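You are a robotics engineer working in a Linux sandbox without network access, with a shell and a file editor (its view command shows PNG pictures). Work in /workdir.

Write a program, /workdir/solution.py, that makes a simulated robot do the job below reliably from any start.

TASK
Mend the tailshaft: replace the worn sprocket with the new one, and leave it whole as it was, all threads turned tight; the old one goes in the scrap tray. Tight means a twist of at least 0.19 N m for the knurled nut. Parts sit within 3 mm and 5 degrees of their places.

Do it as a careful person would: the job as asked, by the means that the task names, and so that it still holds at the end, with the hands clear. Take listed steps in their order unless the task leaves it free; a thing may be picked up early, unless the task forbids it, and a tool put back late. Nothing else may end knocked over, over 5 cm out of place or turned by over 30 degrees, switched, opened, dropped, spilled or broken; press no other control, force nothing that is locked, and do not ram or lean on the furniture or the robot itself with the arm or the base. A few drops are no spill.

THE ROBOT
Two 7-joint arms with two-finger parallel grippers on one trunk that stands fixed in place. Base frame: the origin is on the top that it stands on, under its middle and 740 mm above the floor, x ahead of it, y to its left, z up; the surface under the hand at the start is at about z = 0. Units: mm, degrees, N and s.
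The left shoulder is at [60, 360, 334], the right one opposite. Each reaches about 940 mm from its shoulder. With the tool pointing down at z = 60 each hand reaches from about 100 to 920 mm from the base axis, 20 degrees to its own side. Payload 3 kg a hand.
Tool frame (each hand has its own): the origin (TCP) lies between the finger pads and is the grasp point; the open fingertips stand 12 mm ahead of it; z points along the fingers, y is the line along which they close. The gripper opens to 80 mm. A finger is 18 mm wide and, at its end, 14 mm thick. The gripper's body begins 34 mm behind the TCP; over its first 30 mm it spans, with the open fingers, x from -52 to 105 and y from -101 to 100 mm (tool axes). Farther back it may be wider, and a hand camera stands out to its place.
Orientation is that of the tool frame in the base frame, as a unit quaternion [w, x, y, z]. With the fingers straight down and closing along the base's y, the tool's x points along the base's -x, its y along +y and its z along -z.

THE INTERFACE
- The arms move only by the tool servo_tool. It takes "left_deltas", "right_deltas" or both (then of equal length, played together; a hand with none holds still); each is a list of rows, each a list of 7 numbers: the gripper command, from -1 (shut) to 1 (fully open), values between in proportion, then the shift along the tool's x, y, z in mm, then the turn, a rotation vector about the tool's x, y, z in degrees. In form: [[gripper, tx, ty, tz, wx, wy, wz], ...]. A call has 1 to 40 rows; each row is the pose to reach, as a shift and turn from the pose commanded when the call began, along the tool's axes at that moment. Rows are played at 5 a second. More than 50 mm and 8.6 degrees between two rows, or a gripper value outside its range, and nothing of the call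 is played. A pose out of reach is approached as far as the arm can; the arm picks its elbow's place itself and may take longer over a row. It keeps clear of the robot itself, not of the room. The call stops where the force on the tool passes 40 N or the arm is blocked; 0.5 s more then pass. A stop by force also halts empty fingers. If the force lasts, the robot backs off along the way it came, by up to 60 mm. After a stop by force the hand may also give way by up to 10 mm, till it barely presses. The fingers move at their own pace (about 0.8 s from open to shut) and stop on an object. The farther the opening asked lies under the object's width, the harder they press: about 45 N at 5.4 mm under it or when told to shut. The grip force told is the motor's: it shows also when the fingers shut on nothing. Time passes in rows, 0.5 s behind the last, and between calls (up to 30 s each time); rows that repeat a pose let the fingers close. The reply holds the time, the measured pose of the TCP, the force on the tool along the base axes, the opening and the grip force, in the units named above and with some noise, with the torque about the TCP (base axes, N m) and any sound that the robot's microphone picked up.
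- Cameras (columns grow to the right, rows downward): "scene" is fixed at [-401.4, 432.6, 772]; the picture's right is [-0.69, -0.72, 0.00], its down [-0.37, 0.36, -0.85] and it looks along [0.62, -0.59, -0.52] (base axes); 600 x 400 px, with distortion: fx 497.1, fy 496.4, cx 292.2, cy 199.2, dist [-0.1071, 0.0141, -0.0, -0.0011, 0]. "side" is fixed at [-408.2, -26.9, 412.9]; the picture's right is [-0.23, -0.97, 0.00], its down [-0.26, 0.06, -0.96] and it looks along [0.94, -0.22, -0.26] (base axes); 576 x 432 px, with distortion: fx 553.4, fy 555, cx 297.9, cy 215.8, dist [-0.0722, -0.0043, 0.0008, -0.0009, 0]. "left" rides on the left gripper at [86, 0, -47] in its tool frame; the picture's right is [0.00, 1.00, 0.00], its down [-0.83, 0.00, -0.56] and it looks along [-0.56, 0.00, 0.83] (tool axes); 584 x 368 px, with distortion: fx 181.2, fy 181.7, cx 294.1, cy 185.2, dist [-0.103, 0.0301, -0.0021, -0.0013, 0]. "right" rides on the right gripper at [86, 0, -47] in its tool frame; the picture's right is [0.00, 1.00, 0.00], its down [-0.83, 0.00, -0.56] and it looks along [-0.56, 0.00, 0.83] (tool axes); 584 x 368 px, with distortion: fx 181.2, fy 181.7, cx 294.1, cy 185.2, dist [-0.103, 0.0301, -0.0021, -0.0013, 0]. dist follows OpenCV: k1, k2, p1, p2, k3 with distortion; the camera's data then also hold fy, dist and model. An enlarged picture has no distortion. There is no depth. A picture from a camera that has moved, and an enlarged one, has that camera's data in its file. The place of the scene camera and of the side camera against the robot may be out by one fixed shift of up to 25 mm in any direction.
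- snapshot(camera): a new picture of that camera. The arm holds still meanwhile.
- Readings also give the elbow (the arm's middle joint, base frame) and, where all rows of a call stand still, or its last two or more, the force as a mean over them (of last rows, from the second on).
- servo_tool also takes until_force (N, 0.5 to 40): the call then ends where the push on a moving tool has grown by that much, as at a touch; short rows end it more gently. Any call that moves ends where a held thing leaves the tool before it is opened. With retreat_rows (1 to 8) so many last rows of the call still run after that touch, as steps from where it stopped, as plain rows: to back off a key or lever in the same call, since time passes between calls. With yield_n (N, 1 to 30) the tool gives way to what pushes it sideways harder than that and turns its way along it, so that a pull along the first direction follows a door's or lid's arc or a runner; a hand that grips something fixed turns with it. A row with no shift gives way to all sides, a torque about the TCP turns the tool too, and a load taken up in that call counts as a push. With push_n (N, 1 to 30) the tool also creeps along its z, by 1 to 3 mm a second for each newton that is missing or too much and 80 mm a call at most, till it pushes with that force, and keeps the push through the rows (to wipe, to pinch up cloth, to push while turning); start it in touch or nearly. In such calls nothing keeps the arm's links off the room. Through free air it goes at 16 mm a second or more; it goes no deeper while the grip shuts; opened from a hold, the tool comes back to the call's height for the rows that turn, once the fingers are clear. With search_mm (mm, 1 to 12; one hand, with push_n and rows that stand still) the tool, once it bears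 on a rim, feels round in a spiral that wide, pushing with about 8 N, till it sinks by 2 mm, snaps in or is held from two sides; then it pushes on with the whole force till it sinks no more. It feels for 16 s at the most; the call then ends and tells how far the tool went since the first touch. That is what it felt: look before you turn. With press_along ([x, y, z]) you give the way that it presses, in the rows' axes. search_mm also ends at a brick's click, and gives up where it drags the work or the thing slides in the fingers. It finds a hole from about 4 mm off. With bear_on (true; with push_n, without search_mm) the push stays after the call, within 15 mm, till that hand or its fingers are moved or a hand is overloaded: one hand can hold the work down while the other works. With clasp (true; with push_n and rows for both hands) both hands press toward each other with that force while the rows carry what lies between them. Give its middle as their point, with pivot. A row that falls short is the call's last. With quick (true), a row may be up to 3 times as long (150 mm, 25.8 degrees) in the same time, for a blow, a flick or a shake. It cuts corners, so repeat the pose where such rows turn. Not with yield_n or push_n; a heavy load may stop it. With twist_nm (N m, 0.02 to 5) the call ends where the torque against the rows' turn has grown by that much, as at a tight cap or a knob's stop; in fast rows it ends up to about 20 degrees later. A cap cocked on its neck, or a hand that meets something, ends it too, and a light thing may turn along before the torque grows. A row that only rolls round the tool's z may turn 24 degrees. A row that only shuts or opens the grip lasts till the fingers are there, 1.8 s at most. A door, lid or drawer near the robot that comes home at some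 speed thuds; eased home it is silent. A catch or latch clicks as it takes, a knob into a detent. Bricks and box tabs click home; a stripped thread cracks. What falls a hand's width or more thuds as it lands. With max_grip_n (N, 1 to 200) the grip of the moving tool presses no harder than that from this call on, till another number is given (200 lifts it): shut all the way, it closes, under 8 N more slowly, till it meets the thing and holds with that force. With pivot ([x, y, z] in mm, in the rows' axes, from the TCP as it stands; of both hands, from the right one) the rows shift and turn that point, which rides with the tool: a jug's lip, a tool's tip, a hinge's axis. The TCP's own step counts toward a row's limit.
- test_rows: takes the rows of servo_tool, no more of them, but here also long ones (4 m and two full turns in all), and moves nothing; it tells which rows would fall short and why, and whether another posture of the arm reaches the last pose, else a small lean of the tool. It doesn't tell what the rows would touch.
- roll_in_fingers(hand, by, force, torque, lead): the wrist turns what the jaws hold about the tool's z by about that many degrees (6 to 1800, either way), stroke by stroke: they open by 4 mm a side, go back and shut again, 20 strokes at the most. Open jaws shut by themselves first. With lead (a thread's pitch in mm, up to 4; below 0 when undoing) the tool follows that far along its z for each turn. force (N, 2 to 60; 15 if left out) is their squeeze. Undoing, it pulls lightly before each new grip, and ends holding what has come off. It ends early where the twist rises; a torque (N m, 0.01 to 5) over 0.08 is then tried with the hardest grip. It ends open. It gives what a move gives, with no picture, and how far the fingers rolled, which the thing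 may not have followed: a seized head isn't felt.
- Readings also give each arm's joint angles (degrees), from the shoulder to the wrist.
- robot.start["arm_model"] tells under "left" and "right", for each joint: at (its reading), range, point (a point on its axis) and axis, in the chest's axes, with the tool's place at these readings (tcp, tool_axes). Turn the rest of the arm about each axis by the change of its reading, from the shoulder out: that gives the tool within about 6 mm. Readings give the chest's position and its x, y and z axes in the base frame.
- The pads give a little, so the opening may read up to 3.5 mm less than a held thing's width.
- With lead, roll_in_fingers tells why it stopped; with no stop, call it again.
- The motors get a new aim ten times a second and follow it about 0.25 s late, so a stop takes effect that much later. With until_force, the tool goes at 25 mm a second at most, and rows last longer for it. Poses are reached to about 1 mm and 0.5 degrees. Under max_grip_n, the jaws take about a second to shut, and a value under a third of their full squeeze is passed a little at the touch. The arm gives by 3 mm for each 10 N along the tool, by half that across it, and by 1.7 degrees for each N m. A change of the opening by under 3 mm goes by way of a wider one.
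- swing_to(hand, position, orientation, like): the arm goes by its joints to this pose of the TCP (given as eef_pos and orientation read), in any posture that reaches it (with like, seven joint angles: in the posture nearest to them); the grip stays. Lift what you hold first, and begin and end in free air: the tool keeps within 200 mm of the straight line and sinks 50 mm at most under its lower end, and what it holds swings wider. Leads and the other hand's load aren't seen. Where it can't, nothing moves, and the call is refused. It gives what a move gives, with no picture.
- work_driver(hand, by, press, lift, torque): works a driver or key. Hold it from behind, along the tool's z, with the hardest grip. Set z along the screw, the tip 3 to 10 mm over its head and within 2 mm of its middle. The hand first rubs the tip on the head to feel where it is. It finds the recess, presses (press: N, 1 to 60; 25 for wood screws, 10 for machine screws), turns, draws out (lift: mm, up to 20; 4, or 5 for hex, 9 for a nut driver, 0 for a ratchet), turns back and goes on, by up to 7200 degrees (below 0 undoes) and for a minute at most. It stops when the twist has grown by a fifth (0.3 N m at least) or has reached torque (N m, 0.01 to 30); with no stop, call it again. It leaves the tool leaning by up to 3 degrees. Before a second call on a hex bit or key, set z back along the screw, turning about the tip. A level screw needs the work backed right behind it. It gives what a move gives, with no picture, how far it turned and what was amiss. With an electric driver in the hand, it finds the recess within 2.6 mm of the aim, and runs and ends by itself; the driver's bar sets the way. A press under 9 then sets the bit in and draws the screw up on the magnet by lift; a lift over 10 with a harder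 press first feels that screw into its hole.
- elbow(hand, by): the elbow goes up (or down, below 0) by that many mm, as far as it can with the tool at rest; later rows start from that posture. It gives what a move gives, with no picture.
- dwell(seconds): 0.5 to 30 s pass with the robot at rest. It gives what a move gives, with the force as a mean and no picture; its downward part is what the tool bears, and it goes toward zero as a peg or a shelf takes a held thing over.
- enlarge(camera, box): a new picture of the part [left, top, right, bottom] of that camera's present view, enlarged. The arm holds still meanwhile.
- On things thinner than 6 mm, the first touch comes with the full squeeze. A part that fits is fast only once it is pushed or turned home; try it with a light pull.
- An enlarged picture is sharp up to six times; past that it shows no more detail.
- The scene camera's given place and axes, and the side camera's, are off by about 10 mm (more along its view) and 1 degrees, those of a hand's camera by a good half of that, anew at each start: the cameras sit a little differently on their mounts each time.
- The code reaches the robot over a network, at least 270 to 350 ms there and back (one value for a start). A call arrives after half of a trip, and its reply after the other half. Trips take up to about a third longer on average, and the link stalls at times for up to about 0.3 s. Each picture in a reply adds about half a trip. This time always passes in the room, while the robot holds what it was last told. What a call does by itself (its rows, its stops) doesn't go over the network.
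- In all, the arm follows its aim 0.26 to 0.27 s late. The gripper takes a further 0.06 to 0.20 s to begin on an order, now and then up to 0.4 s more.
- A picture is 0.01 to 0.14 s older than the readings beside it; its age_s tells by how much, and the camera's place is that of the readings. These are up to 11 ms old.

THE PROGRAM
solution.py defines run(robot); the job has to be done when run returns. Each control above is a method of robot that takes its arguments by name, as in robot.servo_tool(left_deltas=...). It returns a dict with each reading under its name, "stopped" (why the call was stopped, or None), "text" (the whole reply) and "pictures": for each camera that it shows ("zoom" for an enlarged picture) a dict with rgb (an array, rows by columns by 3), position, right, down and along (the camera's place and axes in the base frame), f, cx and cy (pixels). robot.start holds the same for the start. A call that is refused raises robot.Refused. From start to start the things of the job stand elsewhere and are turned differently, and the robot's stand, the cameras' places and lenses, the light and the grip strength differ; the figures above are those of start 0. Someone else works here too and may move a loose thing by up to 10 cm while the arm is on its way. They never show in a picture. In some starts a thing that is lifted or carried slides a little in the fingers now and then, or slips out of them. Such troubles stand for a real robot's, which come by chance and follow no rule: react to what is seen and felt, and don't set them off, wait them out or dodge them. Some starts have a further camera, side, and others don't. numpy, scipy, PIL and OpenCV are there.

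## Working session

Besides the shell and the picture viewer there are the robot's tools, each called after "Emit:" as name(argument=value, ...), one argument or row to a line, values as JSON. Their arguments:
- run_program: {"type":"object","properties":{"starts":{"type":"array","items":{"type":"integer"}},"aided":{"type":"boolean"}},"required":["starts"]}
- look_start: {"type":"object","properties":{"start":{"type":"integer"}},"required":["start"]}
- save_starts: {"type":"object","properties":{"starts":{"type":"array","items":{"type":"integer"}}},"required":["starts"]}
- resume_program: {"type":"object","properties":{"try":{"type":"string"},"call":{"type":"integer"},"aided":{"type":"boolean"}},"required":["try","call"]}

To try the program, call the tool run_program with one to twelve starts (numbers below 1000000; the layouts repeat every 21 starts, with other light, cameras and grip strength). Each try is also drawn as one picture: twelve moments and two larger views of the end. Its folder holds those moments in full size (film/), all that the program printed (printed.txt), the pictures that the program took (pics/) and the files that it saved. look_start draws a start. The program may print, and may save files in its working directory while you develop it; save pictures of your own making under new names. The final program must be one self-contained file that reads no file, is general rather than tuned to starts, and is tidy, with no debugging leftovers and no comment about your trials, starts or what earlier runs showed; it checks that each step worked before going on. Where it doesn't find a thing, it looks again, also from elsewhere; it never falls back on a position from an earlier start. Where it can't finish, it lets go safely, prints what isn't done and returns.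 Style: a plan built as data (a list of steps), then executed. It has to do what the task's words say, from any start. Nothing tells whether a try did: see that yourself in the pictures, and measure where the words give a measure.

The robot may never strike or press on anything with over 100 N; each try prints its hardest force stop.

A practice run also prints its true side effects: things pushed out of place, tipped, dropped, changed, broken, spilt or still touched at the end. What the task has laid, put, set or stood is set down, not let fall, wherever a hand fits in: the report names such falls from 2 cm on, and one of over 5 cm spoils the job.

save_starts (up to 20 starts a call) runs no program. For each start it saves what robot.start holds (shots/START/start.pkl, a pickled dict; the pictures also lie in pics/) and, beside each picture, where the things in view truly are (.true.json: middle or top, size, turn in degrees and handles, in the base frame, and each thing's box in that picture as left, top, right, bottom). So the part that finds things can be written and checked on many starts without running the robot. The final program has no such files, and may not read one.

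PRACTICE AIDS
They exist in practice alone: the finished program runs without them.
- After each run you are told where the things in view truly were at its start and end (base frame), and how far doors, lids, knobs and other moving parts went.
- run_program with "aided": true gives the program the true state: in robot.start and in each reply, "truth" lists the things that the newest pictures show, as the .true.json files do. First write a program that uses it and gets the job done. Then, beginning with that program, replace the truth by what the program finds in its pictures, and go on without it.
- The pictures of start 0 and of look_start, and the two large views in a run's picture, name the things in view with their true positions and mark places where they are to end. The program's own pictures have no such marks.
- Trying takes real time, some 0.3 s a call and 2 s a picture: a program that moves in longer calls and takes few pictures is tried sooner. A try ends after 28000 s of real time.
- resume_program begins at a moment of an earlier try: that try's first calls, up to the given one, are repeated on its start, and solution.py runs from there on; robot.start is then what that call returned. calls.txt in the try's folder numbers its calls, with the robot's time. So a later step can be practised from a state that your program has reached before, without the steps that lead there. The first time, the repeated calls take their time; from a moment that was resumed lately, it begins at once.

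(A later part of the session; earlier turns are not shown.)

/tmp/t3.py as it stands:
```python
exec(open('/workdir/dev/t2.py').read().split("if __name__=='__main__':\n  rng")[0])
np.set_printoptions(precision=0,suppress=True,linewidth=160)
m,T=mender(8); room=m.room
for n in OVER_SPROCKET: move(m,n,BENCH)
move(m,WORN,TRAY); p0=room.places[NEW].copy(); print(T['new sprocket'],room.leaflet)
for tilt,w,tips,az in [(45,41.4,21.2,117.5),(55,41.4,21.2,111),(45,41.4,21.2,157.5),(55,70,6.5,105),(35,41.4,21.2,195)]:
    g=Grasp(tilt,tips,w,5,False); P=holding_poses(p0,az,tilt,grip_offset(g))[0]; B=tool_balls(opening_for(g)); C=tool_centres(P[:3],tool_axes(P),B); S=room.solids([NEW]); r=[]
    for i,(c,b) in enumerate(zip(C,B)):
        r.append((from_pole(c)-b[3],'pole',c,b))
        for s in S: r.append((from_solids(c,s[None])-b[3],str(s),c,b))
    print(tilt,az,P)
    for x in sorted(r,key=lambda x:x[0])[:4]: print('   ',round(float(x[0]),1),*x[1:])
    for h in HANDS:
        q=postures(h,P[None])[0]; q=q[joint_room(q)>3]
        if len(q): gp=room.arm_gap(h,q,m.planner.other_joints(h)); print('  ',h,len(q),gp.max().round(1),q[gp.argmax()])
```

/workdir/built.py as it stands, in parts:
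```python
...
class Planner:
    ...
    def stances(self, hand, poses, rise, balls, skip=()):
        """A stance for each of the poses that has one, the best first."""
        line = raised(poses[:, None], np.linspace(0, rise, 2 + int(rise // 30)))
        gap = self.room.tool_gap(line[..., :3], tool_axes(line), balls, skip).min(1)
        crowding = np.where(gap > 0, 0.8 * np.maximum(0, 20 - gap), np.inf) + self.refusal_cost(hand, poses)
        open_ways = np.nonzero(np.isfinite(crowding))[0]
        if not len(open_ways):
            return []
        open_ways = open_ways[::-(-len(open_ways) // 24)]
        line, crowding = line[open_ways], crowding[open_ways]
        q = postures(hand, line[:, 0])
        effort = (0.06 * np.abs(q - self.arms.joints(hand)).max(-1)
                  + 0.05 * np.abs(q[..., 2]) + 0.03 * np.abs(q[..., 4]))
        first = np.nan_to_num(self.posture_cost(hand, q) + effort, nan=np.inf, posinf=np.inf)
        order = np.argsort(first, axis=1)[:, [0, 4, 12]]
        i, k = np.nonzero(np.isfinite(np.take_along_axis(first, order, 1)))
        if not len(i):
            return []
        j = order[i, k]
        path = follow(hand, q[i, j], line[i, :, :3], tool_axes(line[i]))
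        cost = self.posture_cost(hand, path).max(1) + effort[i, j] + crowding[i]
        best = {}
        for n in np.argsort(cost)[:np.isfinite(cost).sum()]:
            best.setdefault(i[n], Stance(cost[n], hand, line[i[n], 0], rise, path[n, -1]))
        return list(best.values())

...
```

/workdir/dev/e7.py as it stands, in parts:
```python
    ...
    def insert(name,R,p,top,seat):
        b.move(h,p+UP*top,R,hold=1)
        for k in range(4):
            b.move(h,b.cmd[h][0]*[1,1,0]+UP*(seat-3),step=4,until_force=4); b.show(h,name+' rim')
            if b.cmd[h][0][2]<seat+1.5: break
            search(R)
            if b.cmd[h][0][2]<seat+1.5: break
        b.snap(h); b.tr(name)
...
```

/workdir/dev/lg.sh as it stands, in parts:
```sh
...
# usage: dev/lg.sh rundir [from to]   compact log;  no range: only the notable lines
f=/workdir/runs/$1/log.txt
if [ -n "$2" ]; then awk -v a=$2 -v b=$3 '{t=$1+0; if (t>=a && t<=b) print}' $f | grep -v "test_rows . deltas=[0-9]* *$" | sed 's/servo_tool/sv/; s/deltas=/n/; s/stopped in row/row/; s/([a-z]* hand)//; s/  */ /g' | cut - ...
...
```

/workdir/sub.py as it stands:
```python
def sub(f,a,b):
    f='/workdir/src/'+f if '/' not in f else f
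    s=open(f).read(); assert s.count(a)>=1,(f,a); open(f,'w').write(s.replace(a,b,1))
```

```bash
cd /workdir && python3 - <<'E'
import sys
sys.path.insert(0,'/workdir')
from sub import sub
sub('40_plan.py','effort = (0.06 * np.abs','effort = (0.12 * np.abs')
E
./mk.sh "JPG=1"; cat mk.sh build.sh; cat dev/log.py; cat dev/lg.sh; awk 'length>120' built.py | wc -l
```

```text
1801 built.py
#!/bin/sh
# usage: ./mk.sh [extra python appended]
cd /workdir && ./build.sh && (cat built.py dev/log.py; echo "$1") > solution.py
#!/bin/sh
cd /workdir && cat src/*.py > built.py && python3 -c "import ast;ast.parse(open('/workdir/built.py').read())" && wc -l built.py


# ======== development logging (not part of the solution)
import pickle, time, traceback
np.set_printoptions(precision=1,suppress=True,linewidth=200)
LOG=open('log.txt','w'); PICS=[]; STATE=dict(t=0,truth=None,cpu=time.process_time())
def say(*a): print(f"{STATE['t']:6.1f}",*a,file=LOG,flush=True)
def f1(x): return '['+' '.join(f'{v:.1f}' for v in np.ravel(x))+']'
_call=Arms.call
def _logged_call(self,method,**k):
    cpu=time.process_time()-STATE['cpu']
    try: r=_call(self,method,**k)
    except Refusal as e:
        say("  REFUSED",method,str(e)[:260],f1(k.get("like",[]))); raise
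    finally: STATE['cpu']=time.process_time()
    STATE['t']=r.get('t',STATE['t']); STATE['n']=STATE.get('n',0)+1
    if r.get('truth'): STATE['truth']=r['truth']
    h=k.get('hand') or k.get('camera') or ('left' if 'left_deltas' in k else 'right' if 'right_deltas' in k else STATE.get('h','left')); STATE['h']=h
    opts={a:(b if not isinstance(b,list) else len(b)) for a,b in k.items() if a not in('hand','camera','position','orientation','like','press_along','box')}
    extra=''
    if method=='test_rows': extra=' '.join(l for l in r['text'].split('\n') if 'short' in l)[:150]
    elif method in('snapshot','enlarge'):
        p=r['pictures'].get('zoom') or r['pictures'][h]; PICS.append(dict(hand=h,pic=p,t=STATE['t'],truth=r.get('truth'),tool=self.place(h),width=self.width(h),joints={x:self.joints(x) for x in HANDS},matches=[])); extra=f'pic {len(PICS)-1}'
    else:
        extra=f"{f1(self.pose(h))} w {self.width(h):.1f} F {f1(r[h+'_wrist_force'])}"
        if method=='swing_to': extra+=f' q {self.joints(h).round().astype(int).tolist()}'+(' WANTED '+f1(k['like']) if np.abs(self.joints(h)-k['like']).max()>6 else '')
        if method=='roll_in_fingers': extra+=f" rolled {r.get('fingers rolled')} q7 {self.joints(h)[6]:.0f}"
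        odd=[l for l in r['text'].split('\n') if any(w in l for w in('sound','heard','out of reach','microphone'))]
        if odd: extra+=' !! '+' '.join(odd)[:160]
    say(f"  #{STATE['n']}",method,h[0],' '.join(f'{a.replace("left_","").replace("right_","")}={b}' for a,b in opts.items()),extra,('STOP '+r['stopped'][:170].replace('the force on the tool changed by as much as was asked; the commanded pose now lies on the row\'s line, as far along as the tool got','touch')) if r.get('stopped') else '',f'cpu {cpu:.1f}' if cpu>0.5 else '')
    return r
Arms.call=_logged_call
def true_of(name):
    name=NUT if name==SHAFT else name
    t=[x for x in (STATE['truth'] or []) if x['name']==name and 'centre' in x and not(name==DISC and abs(x['centre'][2]-32)<1 and x['centre'][2]>20)]
    return f"true {t[0]['centre']} yaw {t[0]['yaw']} tilt {t[0].get('tilt')}" if t else ''
_outline=outline_of
def outline_of(name):
    STATE['name']=name; return _outline(name)
_match=View.match
def _logged_match(self,outline,place,*a,**k):
    p,q=_match(self,outline,place,*a,**k); n=STATE['name']
    say('    match',n,'from',f1(place),'->',f1(p),f'q {q:.2f}',true_of(n))
    if PICS: PICS[-1]['matches'].append((n,place.copy(),p.copy(),q,a)); PICS[-1]['screens']=self.screens; PICS[-1]['campos']=self.position; PICS[-1]['camaxes']=self.axes
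    return p,q
View.match=_logged_match
_sightings=sightings
def sightings(views,name,*a):
    r=_sightings(views,name,*a); say('    sightings',name,len(views),'views',[f'{f1(p)} {s:.2f}' for p,s in r[:3]],true_of(name)); return r
_fit_mount=fit_mount
def fit_mount(*a):
    r=_fit_mount(*a); say('    mount',np.round(r[0],2).tolist(),np.round(r[1],2).tolist(),f'miss {r[2]:.2f}'); return r
def _wrap(cls,name,show):
    f=getattr(cls,name)
    def g(self,*a,**k):
        say(name,show(self,*a,**k))
        try: return f(self,*a,**k)
        except Trouble as e: say('TROUBLE in',name,':',e); raise
    setattr(cls,name,g); return g
_wrap(Mender,'pick',lambda s,h,st:f'{h.name} {h.hand} tilt {h.grasp.tilt} w {h.grasp.width} pose {f1(st.pose)} cost {st.cost:.0f}')
_wrap(Worker,'approach',lambda s,st:f'{st.hand} {f1(st.pose)} rise {st.rise:.0f} cost {st.cost:.0f}')
for _n in('set_down','search','confirm','slide_on','unscrew','start_nut','recover','feel_in','wriggle','calibrate'): _wrap(Mender,_n,lambda s,*a:str(a))
_run=run
def run(robot):
    global PLAN
    def step(text,action):
        def g(m,*a):
            STATE['m']=m; say('=====',text); return action(m,*a)
        return g
    PLAN=[x._replace(action=step(x.text,x.action)) for x in (CUT(PLAN) if 'CUT' in globals() else PLAN)]
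    try: _run(robot)
    except Exception: say(traceback.format_exc()); print(traceback.format_exc()[-600:])
    finally:
        m=STATE.get('m'); say('end',m and {k:f1(v) for k,v in m.room.places.items()},m and m.room.leaflet)
        for p in PICS: p['pic']=dict(p['pic'],rgb=cv2.imencode('.jpg',p['pic']['rgb'],[1,97])[1]) if globals().get('JPG') else p['pic']
        pickle.dump(dict(pics=PICS,low=m and m.room.seen_low,mounts=m and m.mounts,places=m and m.room.places,leaflet=m and m.room.leaflet,start={h:robot.start['pictures'][h] for h in HANDS},start_joints={h:robot.start[h+'_joint angles'] for h in HANDS}),open('log.pkl','wb'))
#!/bin/sh
# usage: dev/lg.sh rundir [from to]   compact log;  no range: only the notable lines
f=/workdir/runs/$1/log.txt
if [ -n "$2" ]; then awk -v a=$2 -v b=$3 '{t=$1+0; if (t>=a && t<=b) print}' $f | grep -v "test_rows . deltas=[0-9]* *$" | sed 's/servo_tool/sv/; s/deltas=/n/; s/stopped in row/row/; s/([a-z]* hand)//; s/  */ /g' | cut -c1-${W:-190}
else grep -E "=====|TROUBLE|REFUSED s[ev]|!!|Trace|Error|search \(|wriggle|short|calibrate|confirm|force on the tool passed|blocked|left the" $f | sed 's/servo_tool/sv/; s/deltas=/n/; s/  */ /g; s/===== //' | cut -c1-${W:-170} | awk '/^ ?[0-9.]+ (take|put|lay|find|measure|tighten|see) /{printf "%s:%s ", int($1), substr($2,1,1) substr($4,1,2) substr($5,1,3); next} {print ""; print}' | grep -v '^$'; echo; fi
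0
```

Emit:
run_program(
  starts=[39,25,23,27,31,32,34,35,36,37,38,40],
  aided=true,
)

```text
start 39: the program ran to its end; ended at 736 s after 303 calls; force stops 0; side effects: none; picture: runs/027_start39/film.png
truly, at the start (base frame, mm): guide disc middle [215.0, 100.0, 32.0], turned -90.0 degrees; new sprocket middle [116.0, 26.0, 14.0], turned -98.0 degrees; guide disc middle [215.0, 100.0, 72.0], turned -90.0 degrees; spacer sleeve middle [215.0, 100.0, 86.0], turned -90.0 degrees; shaft bearing middle [215.0, 100.0, 100.0], turned -90.0 degrees; thrust collar middle [215.0, 100.0, 110.0], turned -90.0 degrees; knurled nut middle [215.0, 100.0, 122.0], turned -90.0 degrees; worn sprocket middle [215.0, 100.0, 52.0], turned -90.0 degrees; scrap tray top [186.0, -164.0, 4.0], turned -78.0 degrees; leaflet middle [585.0, -21.0, 133.0], turned -99.0 degrees
truly, at the end (base frame, mm): guide disc middle [215.0, 100.0, 32.0], turned -91.0 degrees; new sprocket middle [215.0, 100.0, 52.0], turned -90.0 degrees; guide disc middle [215.0, 100.0, 72.0], turned 90.0 degrees; spacer sleeve middle [215.0, 100.0, 86.0], turned -150.0 degrees; shaft bearing middle [215.0, 99.0, 100.0], turned -90.0 degrees; thrust collar middle [215.0, 100.0, 110.0], turned -98.0 degrees; knurled nut middle [215.0, 100.0, 122.0], turned -168.0 degrees; worn sprocket middle [191.0, -183.0, 18.0], turned -9.0 degrees; scrap tray top [186.0, -164.0, 4.0], turned -78.0 degrees
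The tailshaft is mended.

start 25: the program ran to its end; ended at 713 s after 284 calls; force stops 0; side effects: none; picture: runs/027_start25/film.png
truly, at the start (base frame, mm): guide disc middle [223.0, -202.0, 32.0], turned -45.0 degrees; new sprocket middle [172.0, -96.0, 14.0], turned 105.0 degrees; guide disc middle [223.0, -202.0, 72.0], turned -45.0 degrees; spacer sleeve middle [223.0, -202.0, 86.0], turned -45.0 degrees; shaft bearing middle [223.0, -202.0, 100.0], turned -45.0 degrees; thrust collar middle [223.0, -202.0, 110.0], turned -45.0 degrees; knurled nut middle [223.0, -202.0, 122.0], turned -45.0 degrees; worn sprocket middle [223.0, -202.0, 52.0], turned -45.0 degrees; scrap tray top [383.0, -404.0, 4.0], turned -74.0 degrees; leaflet middle [474.0, -113.0, 133.0], turned -56.0 degrees; scrap tray middle [383.0, -404.0, 15.0], turned -74.0 degrees
truly, at the end (base frame, mm): guide disc middle [223.0, -202.0, 32.0], turned -45.0 degrees; new sprocket middle [223.0, -201.0, 52.0], turned 45.0 degrees; guide disc middle [223.0, -202.0, 72.0], turned -45.0 degrees; spacer sleeve middle [223.0, -202.0, 86.0], turned -38.0 degrees; shaft bearing middle [223.0, -202.0, 100.0], turned -105.0 degrees; thrust collar middle [223.0, -201.0, 110.0], turned -75.0 degrees; knurled nut middle [223.0, -202.0, 122.0], turned 73.0 degrees; worn sprocket middle [383.0, -408.0, 18.0], turned 16.0 degrees; scrap tray top [383.0, -404.0, 4.0], turned -74.0 degrees
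The tailshaft is mended.

start 23: the program ran to its end; ended at 875 s after 361 calls; force stops 0; side effects: none; picture: runs/027_start23/film.png
truly, at the start (base frame, mm): guide disc middle [152.0, -131.0, 32.0], turned -45.0 degrees; new sprocket middle [41.0, -189.0, 14.0], turned 33.0 degrees; guide disc middle [152.0, -131.0, 72.0], turned -45.0 degrees; spacer sleeve middle [152.0, -131.0, 86.0], turned -45.0 degrees; shaft bearing middle [152.0, -131.0, 100.0], turned -45.0 degrees; thrust collar middle [152.0, -131.0, 110.0], turned -45.0 degrees; knurled nut middle [152.0, -131.0, 122.0], turned -45.0 degrees; worn sprocket middle [152.0, -131.0, 52.0], turned -45.0 degrees; scrap tray top [260.0, -276.0, 4.0], turned -61.0 degrees; leaflet middle [446.0, -17.0, 133.0], turned -25.0 degrees; scrap tray middle [260.0, -276.0, 15.0], turned -61.0 degrees
truly, at the end (base frame, mm): guide disc middle [152.0, -131.0, 32.0], turned -45.0 degrees; new sprocket middle [152.0, -131.0, 52.0], turned 45.0 degrees; guide disc middle [152.0, -131.0, 72.0], turned -45.0 degrees; spacer sleeve middle [152.0, -131.0, 86.0], turned -59.0 degrees; shaft bearing middle [152.0, -131.0, 100.0], turned -135.0 degrees; thrust collar middle [152.0, -131.0, 110.0], turned -66.0 degrees; knurled nut middle [152.0, -131.0, 122.0], turned -88.0 degrees; worn sprocket middle [261.0, -273.0, 18.0], turned 55.0 degrees; scrap tray top [260.0, -276.0, 4.0], turned -61.0 degrees
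The tailshaft is mended.

start 27: the program ran to its end; ended at 843 s after 341 calls; force stops 0; side effects: none; picture: runs/027_start27/film.png
truly, at the start (base frame, mm): guide disc middle [223.0, -202.0, 32.0], turned -45.0 degrees; new sprocket middle [204.0, -47.0, 14.0], turned 177.0 degrees; guide disc middle [223.0, -202.0, 72.0], turned -45.0 degrees; spacer sleeve middle [223.0, -202.0, 86.0], turned -45.0 degrees; shaft bearing middle [223.0, -202.0, 100.0], turned -45.0 degrees; thrust collar middle [223.0, -202.0, 110.0], turned -45.0 degrees; knurled nut middle [223.0, -202.0, 122.0], turned -45.0 degrees; worn sprocket middle [223.0, -202.0, 52.0], turned -45.0 degrees; scrap tray top [435.0, -346.0, 4.0], turned -35.0 degrees; leaflet middle [416.0, 3.0, 133.0], turned -47.0 degrees; scrap tray middle [435.0, -346.0, 15.0], turned -35.0 degrees
truly, at the end (base frame, mm): guide disc middle [223.0, -202.0, 32.0], turned -46.0 degrees; new sprocket middle [223.0, -202.0, 52.0], turned -44.0 degrees; guide disc middle [223.0, -202.0, 72.0], turned -45.0 degrees; spacer sleeve middle [223.0, -202.0, 86.0], turned 135.0 degrees; shaft bearing middle [223.0, -201.0, 100.0], turned -90.0 degrees; thrust collar middle [222.0, -201.0, 110.0], turned -90.0 degrees; knurled nut middle [223.0, -202.0, 122.0], turned -133.0 degrees; worn sprocket middle [433.0, -342.0, 18.0], turned 1.0 degrees; scrap tray top [435.0, -346.0, 4.0], turned -35.0 degrees
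The tailshaft is mended.

start 31: the program ran to its end; ended at 894 s after 372 calls; force stops 0; side effects: none; picture: runs/027_start31/film.png
truly, at the start (base frame, mm): guide disc middle [223.0, -202.0, 32.0], turned -45.0 degrees; new sprocket middle [152.0, 86.0, 14.0], turned 69.0 degrees; guide disc middle [223.0, -202.0, 72.0], turned -45.0 degrees; spacer sleeve middle [223.0, -202.0, 86.0], turned -45.0 degrees; shaft bearing middle [223.0, -202.0, 100.0], turned -45.0 degrees; thrust collar middle [223.0, -202.0, 110.0], turned -45.0 degrees; knurled nut middle [223.0, -202.0, 122.0], turned -45.0 degrees; worn sprocket middle [223.0, -202.0, 52.0], turned -45.0 degrees; scrap tray top [448.0, -339.0, 4.0], turned -63.0 degrees; leaflet middle [468.0, -39.0, 133.0], turned -45.0 degrees; scrap tray middle [448.0, -339.0, 15.0], turned -63.0 degrees
truly, at the end (base frame, mm): guide disc middle [223.0, -202.0, 32.0], turned -45.0 degrees; new sprocket middle [223.0, -202.0, 52.0], turned 45.0 degrees; guide disc middle [222.0, -202.0, 72.0], turned -45.0 degrees; spacer sleeve middle [222.0, -201.0, 86.0], turned -129.0 degrees; shaft bearing middle [222.0, -202.0, 100.0], turned -45.0 degrees; thrust collar middle [223.0, -201.0, 110.0], turned -38.0 degrees; knurled nut middle [223.0, -202.0, 122.0], turned -137.0 degrees; worn sprocket middle [447.0, -341.0, 18.0], turned 42.0 degrees; scrap tray top [448.0, -339.0, 4.0], turned -63.0 degrees
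Trying again, as the views of the knurled nut from the right hand do not agree.
Trying again, as the worn sprocket has left the fingers.
Trying again, as the thrust collar has left the fingers.
The tailshaft is mended.

start 32: the program ran to its end; ended at 691 s after 282 calls; force stops 0; side effects: none; picture: runs/027_start32/film.png
truly, at the start (base frame, mm): guide disc middle [223.0, 202.0, 32.0], turned -135.0 degrees; new sprocket middle [310.0, 338.0, 14.0], turned 168.0 degrees; guide disc middle [223.0, 202.0, 72.0], turned -135.0 degrees; spacer sleeve middle [223.0, 202.0, 86.0], turned -135.0 degrees; shaft bearing middle [223.0, 202.0, 100.0], turned -135.0 degrees; thrust collar middle [223.0, 202.0, 110.0], turned -135.0 degrees; knurled nut middle [223.0, 202.0, 122.0], turned -135.0 degrees; worn sprocket middle [223.0, 202.0, 52.0], turned -135.0 degrees; scrap tray top [66.0, 162.0, 4.0], turned -138.0 degrees
truly, at the end (base frame, mm): guide disc middle [223.0, 202.0, 32.0], turned -135.0 degrees; new sprocket middle [223.0, 201.0, 52.0], turned -136.0 degrees; guide disc middle [223.0, 202.0, 72.0], turned -135.0 degrees; spacer sleeve middle [223.0, 202.0, 86.0], turned 166.0 degrees; shaft bearing middle [223.0, 202.0, 100.0], turned -105.0 degrees; thrust collar middle [223.0, 201.0, 110.0], turned -158.0 degrees; knurled nut middle [223.0, 202.0, 122.0], turned 12.0 degrees; worn sprocket middle [78.0, 174.0, 18.0], turned 166.0 degrees; scrap tray top [66.0, 162.0, 4.0], turned -138.0 degrees
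The tailshaft is mended.

start 34: the program ran to its end; ended at 903 s after 388 calls; force stops 0; side effects: none; picture: runs/027_start34/film.png
truly, at the start (base frame, mm): guide disc middle [131.0, 11.0, 32.0], turned 45.0 degrees; new sprocket middle [-81.0, -208.0, 14.0], turned 137.0 degrees; guide disc middle [131.0, 11.0, 72.0], turned 45.0 degrees; spacer sleeve middle [131.0, 11.0, 86.0], turned 45.0 degrees; shaft bearing middle [131.0, 11.0, 100.0], turned 45.0 degrees; thrust collar middle [131.0, 11.0, 110.0], turned 45.0 degrees; knurled nut middle [131.0, 11.0, 122.0], turned 45.0 degrees; worn sprocket middle [131.0, 11.0, 52.0], turned 45.0 degrees; scrap tray top [289.0, 59.0, 4.0], turned 31.0 degrees
truly, at the end (base frame, mm): guide disc middle [131.0, 11.0, 32.0], turned 45.0 degrees; new sprocket middle [131.0, 11.0, 52.0], turned 47.0 degrees; guide disc middle [131.0, 11.0, 72.0], turned 45.0 degrees; spacer sleeve middle [131.0, 10.0, 86.0], turned 21.0 degrees; shaft bearing middle [131.0, 11.0, 100.0], turned 60.0 degrees; thrust collar middle [131.0, 11.0, 110.0], turned 38.0 degrees; knurled nut middle [131.0, 11.0, 122.0], turned 106.0 degrees; worn sprocket middle [288.0, 57.0, 18.0], turned 46.0 degrees; scrap tray top [289.0, 59.0, 4.0], turned 31.0 degrees
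Trying again, as the knurled nut has left the fingers.
Trying again, as the spacer sleeve has left the fingers.
Trying again, as the guide disc has left the fingers.
The tailshaft is mended.

start 35: the program ran to its end; ended at 812 s after 332 calls; force stops 0; side effects: none; picture: runs/027_start35/film.png
truly, at the start (base frame, mm): guide disc middle [223.0, 202.0, 32.0], turned -135.0 degrees; new sprocket middle [196.0, 430.0, 14.0], turned -36.0 degrees; guide disc middle [223.0, 202.0, 72.0], turned -135.0 degrees; spacer sleeve middle [223.0, 202.0, 86.0], turned -135.0 degrees; shaft bearing middle [223.0, 202.0, 100.0], turned -135.0 degrees; thrust collar middle [223.0, 202.0, 110.0], turned -135.0 degrees; knurled nut middle [223.0, 202.0, 122.0], turned -135.0 degrees; worn sprocket middle [223.0, 202.0, 52.0], turned -135.0 degrees; scrap tray top [64.0, 164.0, 4.0], turned -141.0 degrees
truly, at the end (base frame, mm): guide disc middle [223.0, 202.0, 32.0], turned -135.0 degrees; new sprocket middle [223.0, 202.0, 52.0], turned 44.0 degrees; guide disc middle [222.0, 202.0, 72.0], turned -46.0 degrees; spacer sleeve middle [223.0, 202.0, 86.0], turned -112.0 degrees; shaft bearing middle [222.0, 202.0, 100.0], turned -135.0 degrees; thrust collar middle [222.0, 202.0, 110.0], turned -75.0 degrees; knurled nut middle [223.0, 202.0, 122.0], turned 89.0 degrees; worn sprocket middle [64.0, 164.0, 18.0], turned -145.0 degrees; scrap tray top [64.0, 164.0, 4.0], turned -141.0 degrees
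Trying again, as the thrust collar has left the fingers.
The tailshaft is mended.

start 36: the program ran to its end; ended at 512 s after 232 calls; force stops 0; side effects: none; picture: runs/027_start36/film.png
truly, at the start (base frame, mm): guide disc middle [223.0, -202.0, 32.0], turned -45.0 degrees; new sprocket middle [278.0, -129.0, 14.0], turned 129.0 degrees; guide disc middle [223.0, -202.0, 72.0], turned -45.0 degrees; spacer sleeve middle [223.0, -202.0, 86.0], turned -45.0 degrees; shaft bearing middle [223.0, -202.0, 100.0], turned -45.0 degrees; thrust collar middle [223.0, -202.0, 110.0], turned -45.0 degrees; knurled nut middle [223.0, -202.0, 122.0], turned -45.0 degrees; worn sprocket middle [223.0, -202.0, 52.0], turned -45.0 degrees; scrap tray top [393.0, -329.0, 4.0], turned -74.0 degrees; leaflet middle [476.0, -26.0, 133.0], turned -27.0 degrees; scrap tray middle [393.0, -329.0, 15.0], turned -74.0 degrees
truly, at the end (base frame, mm): guide disc middle [223.0, -202.0, 32.0], turned -45.0 degrees; new sprocket middle [222.0, -202.0, 52.0], turned -45.0 degrees; guide disc middle [191.0, -328.0, 6.0], turned -31.0 degrees; spacer sleeve middle [221.0, 100.0, 8.0], turned -1.0 degrees; shaft bearing middle [120.0, -99.0, 6.0], turned 165.0 degrees; thrust collar middle [400.0, -180.0, 4.0], turned -9.0 degrees; knurled nut middle [200.0, -41.0, 8.0], turned -36.0 degrees; worn sprocket middle [396.0, -329.0, 18.0], turned 126.0 degrees; scrap tray top [393.0, -329.0, 4.0], turned -74.0 degrees
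Trying again, as there is no room to take the guide disc.
Trying again, as there is no room to take the guide disc.
Trying again, as there is no room to take the guide disc.
Trying again, as there is no room to take the guide disc.
Trying again, as there is no room to take the guide disc.
Trying again, as there is no room to take the guide disc.
Stopped, as there is no room to take the guide disc. Not done: put the guide disc on; put the spacer sleeve on; put the shaft bearing on; put the thrust collar on; put the knurled nut on; tighten the knurled nut; see that the worn sprocket still lies in the scrap tray.

start 37: the program ran to its end; ended at 714 s after 305 calls; force stops 0; side effects: none; picture: runs/027_start37/film.png
truly, at the start (base frame, mm): guide disc middle [223.0, -202.0, 32.0], turned -45.0 degrees; new sprocket middle [79.0, -142.0, 14.0], turned -112.0 degrees; guide disc middle [223.0, -202.0, 72.0], turned -45.0 degrees; spacer sleeve middle [223.0, -202.0, 86.0], turned -45.0 degrees; shaft bearing middle [223.0, -202.0, 100.0], turned -45.0 degrees; thrust collar middle [223.0, -202.0, 110.0], turned -45.0 degrees; knurled nut middle [223.0, -202.0, 122.0], turned -45.0 degrees; worn sprocket middle [223.0, -202.0, 52.0], turned -45.0 degrees; scrap tray top [401.0, -312.0, 4.0], turned -81.0 degrees; leaflet middle [487.0, 28.0, 133.0], turned -34.0 degrees; scrap tray middle [401.0, -312.0, 15.0], turned -81.0 degrees
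truly, at the end (base frame, mm): guide disc middle [223.0, -202.0, 32.0], turned -45.0 degrees; new sprocket middle [223.0, -202.0, 52.0], turned -134.0 degrees; guide disc middle [222.0, -202.0, 72.0], turned -45.0 degrees; spacer sleeve middle [223.0, -201.0, 86.0], turned -92.0 degrees; shaft bearing middle [223.0, -201.0, 100.0], turned -29.0 degrees; thrust collar middle [223.0, -202.0, 110.0], turned -44.0 degrees; knurled nut middle [223.0, -202.0, 122.0], turned -168.0 degrees; worn sprocket middle [400.0, -314.0, 18.0], turned 147.0 degrees; scrap tray top [401.0, -312.0, 4.0], turned -81.0 degrees
The tailshaft is mended.

start 38: the program ran to its end; ended at 812 s after 328 calls; force stops 0; side effects: none; picture: runs/027_start38/film.png
truly, at the start (base frame, mm): guide disc middle [223.0, 202.0, 32.0], turned -135.0 degrees; new sprocket middle [317.0, 302.0, 14.0], turned 138.0 degrees; guide disc middle [223.0, 202.0, 72.0], turned -135.0 degrees; spacer sleeve middle [223.0, 202.0, 86.0], turned -135.0 degrees; shaft bearing middle [223.0, 202.0, 100.0], turned -135.0 degrees; thrust collar middle [223.0, 202.0, 110.0], turned -135.0 degrees; knurled nut middle [223.0, 202.0, 122.0], turned -135.0 degrees; worn sprocket middle [223.0, 202.0, 52.0], turned -135.0 degrees; scrap tray top [38.0, 179.0, 4.0], turned -116.0 degrees
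truly, at the end (base frame, mm): guide disc middle [223.0, 202.0, 32.0], turned -136.0 degrees; new sprocket middle [222.0, 202.0, 52.0], turned 135.0 degrees; guide disc middle [223.0, 202.0, 72.0], turned -135.0 degrees; spacer sleeve middle [223.0, 202.0, 86.0], turned -50.0 degrees; shaft bearing middle [223.0, 201.0, 100.0], turned -120.0 degrees; thrust collar middle [223.0, 202.0, 110.0], turned -128.0 degrees; knurled nut middle [223.0, 202.0, 122.0], turned -73.0 degrees; worn sprocket middle [39.0, 182.0, 18.0], turned 178.0 degrees; scrap tray top [38.0, 179.0, 4.0], turned -116.0 degrees
Trying again, as the spacer sleeve has left the fingers.
The tailshaft is mended.

start 40: the program ran to its end; ended at 712 s after 291 calls; force stops 0; side effects: none; picture: runs/027_start40/film.png
truly, at the start (base frame, mm): guide disc middle [215.0, -50.0, 32.0], turned -90.0 degrees; new sprocket middle [205.0, 71.0, 14.0], turned -16.0 degrees; guide disc middle [215.0, -50.0, 72.0], turned -90.0 degrees; spacer sleeve middle [215.0, -50.0, 86.0], turned -90.0 degrees; shaft bearing middle [215.0, -50.0, 100.0], turned -90.0 degrees; thrust collar middle [215.0, -50.0, 110.0], turned -90.0 degrees; knurled nut middle [215.0, -50.0, 122.0], turned -90.0 degrees; worn sprocket middle [215.0, -50.0, 52.0], turned -90.0 degrees; scrap tray top [357.0, -214.0, 4.0], turned -75.0 degrees; leaflet middle [582.0, -100.0, 133.0], turned -89.0 degrees; scrap tray middle [357.0, -214.0, 15.0], turned -75.0 degrees
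truly, at the end (base frame, mm): guide disc middle [215.0, -50.0, 32.0], turned -90.0 degrees; new sprocket middle [215.0, -50.0, 52.0], turned 0.0 degrees; guide disc middle [215.0, -50.0, 72.0], turned -91.0 degrees; spacer sleeve middle [215.0, -50.0, 86.0], turned -134.0 degrees; shaft bearing middle [215.0, -50.0, 100.0], turned -115.0 degrees; thrust collar middle [215.0, -50.0, 110.0], turned -56.0 degrees; knurled nut middle [215.0, -50.0, 122.0], turned 133.0 degrees; worn sprocket middle [353.0, -222.0, 18.0], turned -26.0 degrees; scrap tray top [357.0, -214.0, 4.0], turned -75.0 degrees
Trying again, as the shaft bearing has left the fingers.
Trying again, as the spacer sleeve has left the fingers.
The tailshaft is mended.
```

```bash
cd /workdir; cp runs/027_start36/log.pkl data/r27_36.pkl; cp runs/027_start31/log.pkl data/r27_31.pkl; dev/lg.sh 027_start36; grep -n "guide disc" runs/027_start36/log.txt | cut -c1-220 | head -40
```

```text
0:fth 5:msh 
 5.0 calibrate ('left', 'knurled nut')
38:tknnut 155:tthcol 183:tshbea 216:tspsle 251:tgudis 
 251.5 calibrate ('right', 'thrust collar')
335:lwospr 
 397.4 confirm ('worn sprocket',)
397:pnespr 
 397.4 search ('new sprocket',)
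476:pgudis 
 484.8 search ('guide disc',)
492:pgudis 
 492.0 search ('guide disc',)
494:pgudis 
 494.9 search ('guide disc',)
497:pgudis 
 497.7 search ('guide disc',)
500:pgudis 
 500.6 search ('guide disc',)
503:pgudis 
 503.9 search ('guide disc',)
507:pgudis 
 507.0 search ('guide disc',)

152: 251.5 ===== take the guide disc off
153: 251.5 pick guide disc right tilt 45 w 56.0 pose [223.6 -199.0 82.4 225.4 45.0] cost 15
192: 294.1 pick guide disc left tilt 45 w 56.0 pose [224.2 -200.1 82.4 195.4 45.0] cost 8
308: 476.5 ===== put the guide disc on
309: 476.5 pick guide disc left tilt 45 w 56.0 pose [222.1 -378.8 16.4 210.0 45.0] cost 17
316: 484.8     match guide disc from [220.0 -380.0 0.0 -30.0] -> [208.9 -381.3 -0.0 -62.1] q 0.10 true [191.0, -328.0, 6.0] yaw -31.0 tilt 0
317: 484.8     match guide disc from [220.0 -380.0 0.0 37.0] -> [211.9 -394.1 0.0 45.1] q 0.28 true [191.0, -328.0, 6.0] yaw -31.0 tilt 0
318: 484.8 search ('guide disc',)
321: 484.8     sightings guide disc 1 views ['[196.5 -328.8 0.0 0.0] 0.83', '[215.8 -256.0 0.0 0.0] 0.62', '[234.9 -310.0 0.0 0.0] 0.62'] true [191.0, -328.0, 6.0] yaw -31.0 tilt 0
326: 488.5     sightings guide disc 1 views ['[187.0 -327.5 0.0 0.0] 0.87', '[571.6 -497.0 0.0 0.0] 0.71', '[303.3 -95.1 0.0 0.0] 0.71'] true [191.0, -328.0, 6.0] yaw -31.0 tilt 0
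328: 488.5     match guide disc from [187.0 -327.5 0.0 0.0] -> [189.9 -328.4 0.0 -30.9] q 0.78 true [191.0, -328.0, 6.0] yaw -31.0 tilt 0
331: 492.0 ===== put the guide disc on
332: 492.0 search ('guide disc',)
335: 492.0     sightings guide disc 1 views ['[192.5 -327.0 0.0 0.0] 0.87', '[606.3 -522.2 0.0 0.0] 0.71', '[578.0 -510.3 0.0 0.0] 0.71'] true [191.0, -328.0, 6.0] yaw -31.0 tilt 0
337: 492.0     match guide disc from [192.5 -327.0 0.0 0.0] -> [189.8 -328.4 0.0 -30.4] q 0.79 true [191.0, -328.0, 6.0] yaw -31.0 tilt 0
340: 494.9 ===== put the guide disc on
341: 494.9 search ('guide disc',)
344: 494.9     sightings guide disc 1 views ['[190.2 -329.8 0.0 0.0] 0.87', '[579.0 -511.2 0.0 0.0] 0.71', '[449.2 -477.8 0.0 0.0] 0.71'] true [191.0, -328.0, 6.0] yaw -31.0 tilt 0
346: 494.9     match guide disc from [190.2 -329.8 0.0 0.0] -> [189.9 -328.4 0.0 -30.8] q 0.78 true [191.0, -328.0, 6.0] yaw -31.0 tilt 0
349: 497.7 ===== put the guide disc on
350: 497.7 search ('guide disc',)
353: 497.7     sightings guide disc 1 views ['[187.3 -329.5 0.0 0.0] 0.87', '[579.0 -511.2 0.0 0.0] 0.71', '[614.8 -525.2 0.0 0.0] 0.71'] true [191.0, -328.0, 6.0] yaw -31.0 tilt 0
355: 497.7     match guide disc from [187.3 -329.5 0.0 0.0] -> [189.8 -328.4 0.0 -30.3] q 0.78 true [191.0, -328.0, 6.0] yaw -31.0 tilt 0
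358: 500.6 ===== put the guide disc on
359: 500.6 search ('guide disc',)
362: 500.6     sightings guide disc 1 views ['[187.3 -329.5 0.0 0.0] 0.87', '[578.0 -510.3 0.0 0.0] 0.71', '[292.2 -89.0 0.0 0.0] 0.71'] true [191.0, -328.0, 6.0] yaw -31.0 tilt 0
364: 500.6     match guide disc from [187.3 -329.5 0.0 0.0] -> [189.8 -328.4 0.0 -30.3] q 0.79 true [191.0, -328.0, 6.0] yaw -31.0 tilt 0
367: 503.9 ===== put the guide disc on
368: 503.9 search ('guide disc',)
371: 503.9     sightings guide disc 1 views ['[193.0 -327.3 0.0 0.0] 0.87', '[579.6 -511.5 0.0 0.0] 0.71', '[611.6 -523.7 0.0 0.0] 0.71'] true [191.0, -328.0, 6.0] yaw -31.0 tilt 0
373: 503.9     match guide disc from [193.0 -327.3 0.0 0.0] -> [189.9 -328.4 0.0 -30.9] q 0.79 true [191.0, -328.0, 6.0] yaw -31.0 tilt 0
376: 507.0 ===== put the guide disc on
377: 507.0 search ('guide disc',)
380: 507.0     sightings guide disc 1 views ['[187.7 -329.6 0.0 0.0] 0.87', '[449.2 -477.8 0.0 0.0] 0.71', '[580.9 -512.8 0.0 0.0] 0.71'] true [191.0, -328.0, 6.0] yaw -31.0 tilt 0
382: 507.0     match guide disc from [187.7 -329.6 0.0 0.0] -> [189.8 -328.4 0.0 -30.2] q 0.79 true [191.0, -328.0, 6.0] yaw -31.0 tilt 0
384: 511.9 end {'scrap tray': '[387.5 -328.4 0.0 106.5]', 'tailshaft': '[221.8 -200.7 0.0 -44.6]', 'knurled nut': '[200.0 -40.0 0.0 75.0]', 'thrust collar': '[401.1 -179.8 0.0 0.0]', 'shaft bearing': '[120.0 -100.0 0.0 1
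```

```bash
cd /workdir && for s in 31 34 35 38 40; do echo "--- $s"; dev/lg.sh 027_start$s; done; cat dev/t2.py | head -60; cat dev/t7.py
```

```text
--- 31
0:fth 4:msh 
 4.6 calibrate ('left', 'knurled nut')
40:tknnut 171:tthcol 199:tshbea 227:tspsle 
 227.7 calibrate ('right', 'knurled nut')
 282.4 TROUBLE in calibrate : the views of the knurled nut from the right hand do not agree
 282.4 TROUBLE in pick : the views of the knurled nut from the right hand do not agree
284:tspsle 
 284.1 calibrate ('right', 'thrust collar')
350:tgudis 387:lwospr 
 410.0 #177 sv l n11 until_force=15 [224.8 -201.0 119.5 -164.7 45.0] w 29.7 F [1.2 0.1 1.1] STOP stopped in row 7 (left hand): the held thing left the tool; the commanded
 410.0 TROUBLE in pick : the worn sprocket has left the fingers
415:lwospr 
 415.3 search ('worn sprocket',)
 475.6 confirm ('worn sprocket',)
475:pnespr 
 475.6 search ('new sprocket',)
538:pgudis 575:pspsle 620:pshbea 647:pthcol 
 663.5 #288 swing_to l [222.2 -202.8 160.3 105.1 -0.1] w 0.0 F [0.6 0.4 0.6] q [55, 21, 20, 119, -10, 41, 6] STOP stopped (left hand): the held thing left the tool; the c
 663.5 TROUBLE in approach : the thrust collar has left the fingers
 663.5 TROUBLE in slide_on : the thrust collar has left the fingers
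667:pthcol 
 667.0 search ('thrust collar',)
667:pknnut 
 667.0 search ('knurled nut',)
752:tknnut 
 878.6 search ('knurled nut',)
878:sthwor 
 878.6 search ('worn sprocket',)

--- 34
0:fth 4:msh 
 4.7 calibrate ('left', 'knurled nut')
52:tknnut 
 214.7 #90 sv l n18 [200.1 -120.8 52.7 90.0 0.2] w 0.1 F [-0.3 0.3 0.6] STOP stopped in row 18 (left hand): the held thing left the tool; the commanded pose is now the me
 214.7 TROUBLE in approach : the knurled nut has left the fingers
 214.7 TROUBLE in set_down : the knurled nut has left the fingers
218:tknnut 
 218.7 search ('knurled nut',)
218:tthcol 252:tshbea 281:tspsle 
 294.5 TROUBLE in pick : the spacer sleeve has left the fingers
299:tspsle 
 299.8 search ('spacer sleeve',)
327:tgudis 
 349.3 #148 sv l n19 [402.7 261.3 56.7 179.8 45.0] w 7.5 F [0.0 -0.3 -0.4] STOP stopped in row 19 (left hand): the held thing left the tool; the commanded pose is now the
 349.3 TROUBLE in approach : the guide disc has left the fingers
 349.3 TROUBLE in set_down : the guide disc has left the fingers
353:tgudis 
 353.0 search ('guide disc',)
353:lwospr 
 403.1 search ('scrap tray',)
 442.2 search ('scrap tray',)
 454.9 confirm ('worn sprocket',)
454:pnespr 
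 454.9 search ('new sprocket',)
 477.0 calibrate ('right', 'knurled nut')
591:pgudis 627:pspsle 654:pshbea 680:pthcol 712:pknnut 744:tknnut 
 894.0 search ('knurled nut',)
894:sthwor 
 894.0 search ('worn sprocket',)

--- 35
0:fth 17:msh 
 17.6 calibrate ('right', 'knurled nut')
53:tknnut 183:tthcol 
 198.3 #80 sv r n10 [377.2 259.5 55.0 30.3 -0.2] w 0.2 F [0.1 -0.3 0.0] !! heard: thud STOP stopped in row 10 (right hand): the held thing left the tool; the commanded po
 198.3 TROUBLE in approach : the thrust collar has left the fingers
 198.3 TROUBLE in set_down : the thrust collar has left the fingers
202:tthcol 
 202.2 search ('thrust collar',)
202:tshbea 228:tspsle 
 228.0 calibrate ('left', 'knurled nut')
323:tgudis 366:lwospr 
 429.9 search ('scrap tray',)
 450.9 confirm ('worn sprocket',)
450:pnespr 
 450.9 search ('new sprocket',)
517:pgudis 548:pspsle 583:pshbea 608:pthcol 640:pknnut 677:tknnut 
 797.0 search ('knurled nut',)
797:sthwor 
 797.0 search ('worn sprocket',)

--- 38
0:fth 5:msh 
 5.1 calibrate ('right', 'knurled nut')
39:tknnut 178:tthcol 203:tshbea 230:tspsle 
 230.7 calibrate ('left', 'knurled nut')
 308.7 #128 sv r n20 [202.3 -102.0 74.2 -123.7 45.4] w 0.0 F [-1.0 -0.1 -0.2] !! heard: thud STOP stopped in row 20 (right hand): the held thing left the tool; the comman
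 308.7 TROUBLE in approach : the spacer sleeve has left the fingers
 308.7 TROUBLE in set_down : the spacer sleeve has left the fingers
311:tspsle 
 311.8 search ('spacer sleeve',)
311:tgudis 350:lwospr 
 407.7 search ('scrap tray',)
 436.1 confirm ('worn sprocket',)
436:pnespr 
 436.1 search ('new sprocket',)
487:pgudis 527:pspsle 567:pshbea 604:pthcol 634:pknnut 675:tknnut 
 805.4 search ('knurled nut',)
805:sthwor 
 805.4 search ('worn sprocket',)

--- 40
0:fth 5:msh 
 5.0 calibrate ('left', 'knurled nut')
40:tknnut 171:tthcol 197:tshbea 
 215.6 #88 sv l n15 [341.4 95.0 94.2 -145.4 0.2] w 1.2 F [0.3 -0.6 -0.5] !! heard: thud STOP stopped in row 13 (left hand): the held thing left the tool; the commanded po
 215.6 TROUBLE in approach : the shaft bearing has left the fingers
 215.6 TROUBLE in set_down : the shaft bearing has left the fingers
217:tshbea 
 217.3 search ('shaft bearing',)
217:tspsle 
 240.5 #100 swing_to l [341.7 140.3 55.4 -164.8 44.9] w 0.0 F [0.5 0.0 -0.9] q [28, 22, -2, 139, 33, 61, 14] STOP stopped (left hand): the held thing left the tool; the c
 240.5 TROUBLE in approach : the spacer sleeve has left the fingers
 240.5 TROUBLE in set_down : the spacer sleeve has left the fingers
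244:tspsle 
 244.3 search ('spacer sleeve',)
244:tgudis 273:lwospr 
 338.2 confirm ('worn sprocket',)
338:pnespr 
 338.2 search ('new sprocket',)
 352.6 search ('new sprocket',)
405:pgudis 444:pspsle 480:pshbea 515:pthcol 538:pknnut 577:tknnut 
 700.8 search ('knurled nut',)
700:sthwor 
 700.8 search ('worn sprocket',)

# offline feasibility of grasping NEW at its start place and at moved places
import sys,time,os
exec(open('/workdir/dev/t1.py').read().split("if __name__")[0].replace('class FakeArms','class FakeArms0'))
class R:
    Refused=KeyError
def mender(s):
    r=R(); r.start=start_of(s); m=Mender(r); T=truth(s); room=m.room; L=T.get('leaflet')
    m.arms.reply=dict(m.arms.reply)
    room.leaflet=None if L is None else np.array([*L[0],L[1]]); room.add_view(true_low(T)); S,yaw=T['knurled nut']; room.set_shaft(S,yaw)
    room.places[NEW]=np.array([*T['new sprocket'][0],0,T['new sprocket'][1]]); room.places[TRAY]=np.array([*T['scrap tray'][0],0,T['scrap tray'][1]])
    for h in HANDS:
        m.planner.choose_rest(h,np.array([[*S,200],[*S,450],[*((S+BASE[other(h)][:2])/2),550],[*room.places[TRAY][:2],300],[*room.places[NEW][:2],300]]))
    rolls=[m.planner.roll(h,[*S,PARTS[NUT].seat+NUT_TCP],30)[0] for h in HANDS]
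    m.main=min(filter(None,rolls),key=lambda st:st.cost).hand
    return m,T
def move(m,name,goal):
    hold,st,direct=m.best_grasp(name,goal,45); m.arms.reply[hold.hand+'_joint angles']=st.joints; del m.room.places[name]
    st2,place=m.delivery(hold,goal if direct else BENCH); m.room.places[name]=place; m.arms.reply[hold.hand+'_joint angles']=st2.joints
    return hold,st,direct,place
if __name__=='__main__':
  rng=np.random.default_rng(1)
  for s in map(int,sys.argv[1:]):
    t=time.time(); m,T=mender(s); room=m.room
    for n in OVER_SPROCKET: move(m,n,BENCH)
    move(m,WORN,TRAY); p0=room.places[NEW].copy(); out=[]; bad=[]
    free=beside_solids(GRID,room.solids([NEW])).min(-1)
    k=0
    while k<14:
        p=p0+([0,0,0,0] if k==0 else [*rng.normal(0,1.5,2),0,0] if k<int(os.environ.get("NP",3)) else [*(rng.uniform(40,100)*heading(rng.uniform(0,360))),0,rng.uniform(0,90)])
        if k>=int(os.environ.get("NP",3)) and (on_grid(free,p[None,:3])[0]<43 or from_leaflet(p[:3],room.leaflet)<43 if room.leaflet is not None else on_grid(free,p[None,:3])[0]<43) or on_grid(room.off_bench,p[None,:3])[0]>-40 or room.in_tray(p): continue
        room.places[NEW]=p; k+=1
        try: hold,st,direct=m.best_grasp(NEW,SHAFT,45); out.append(f"{hold.hand[0]}{'T' if hold.grasp.width>60 else hold.grasp.tilt}/{st.cost:.0f}")
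        except Trouble: out.append('XX'); bad.append(p[:2].round().astype(int).tolist())
    print(s,m.main[0],p0[:2].round(),*out,bad,f'{time.time()-t:.0f}s',flush=True)
# offline: a dropped part at random places, in each lie: can it be brought back to the shaft?
exec(open('/workdir/dev/t4.py').read().split("if __name__")[0].replace("exec(open('/workdir/dev/t3.py').read())","""exec(open('/workdir/dev/t3.py').read().replace("(f'data/r20_{s}.pkl',","(f'data/r22_{s}.pkl',f'data/r20_{s}.pkl',"))"""))
rng=np.random.default_rng(3)
for s in map(int,sys.argv[1:]):
    t=time.time(); m,T,L=mender2(s); room=m.room; out=[]; S=room.places[SHAFT]; k=0
    free=beside_solids(GRID,room.solids([NUT])).min(-1)
    while k<10:
        p=S+[*(rng.uniform(50,220)*heading(rng.uniform(0,360))),0,rng.uniform(0,360)]
        if s==15 and k==0: p=np.array([350,-191,0,0.])
        if on_grid(free,p[None,:3])[0]<19 or room.leaflet is not None and from_leaflet(p[:3],room.leaflet)<19 or on_grid(room.off_bench,p[None,:3])[0]>-20: continue
        k+=1; p[2]=TRAY_FLOOR*room.in_tray(p); res=''
        for lie in (UPRIGHT,UPSIDE_DOWN,ON_EDGE):
            room.places[NUT]=p; room.lies[NUT]=lie
            try: hold,st,direct=m.best_grasp(NUT,BENCH,45); res+='t' if hold.grasp.landing else '.'
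            except Trouble: res+='X'
        out.append(res+(str(p[:2].round().astype(int).tolist()) if 'X' in res else ''))
    print(s,m.main[0],S[:2],*out,f'{time.time()-t:.0f}s',flush=True)
```

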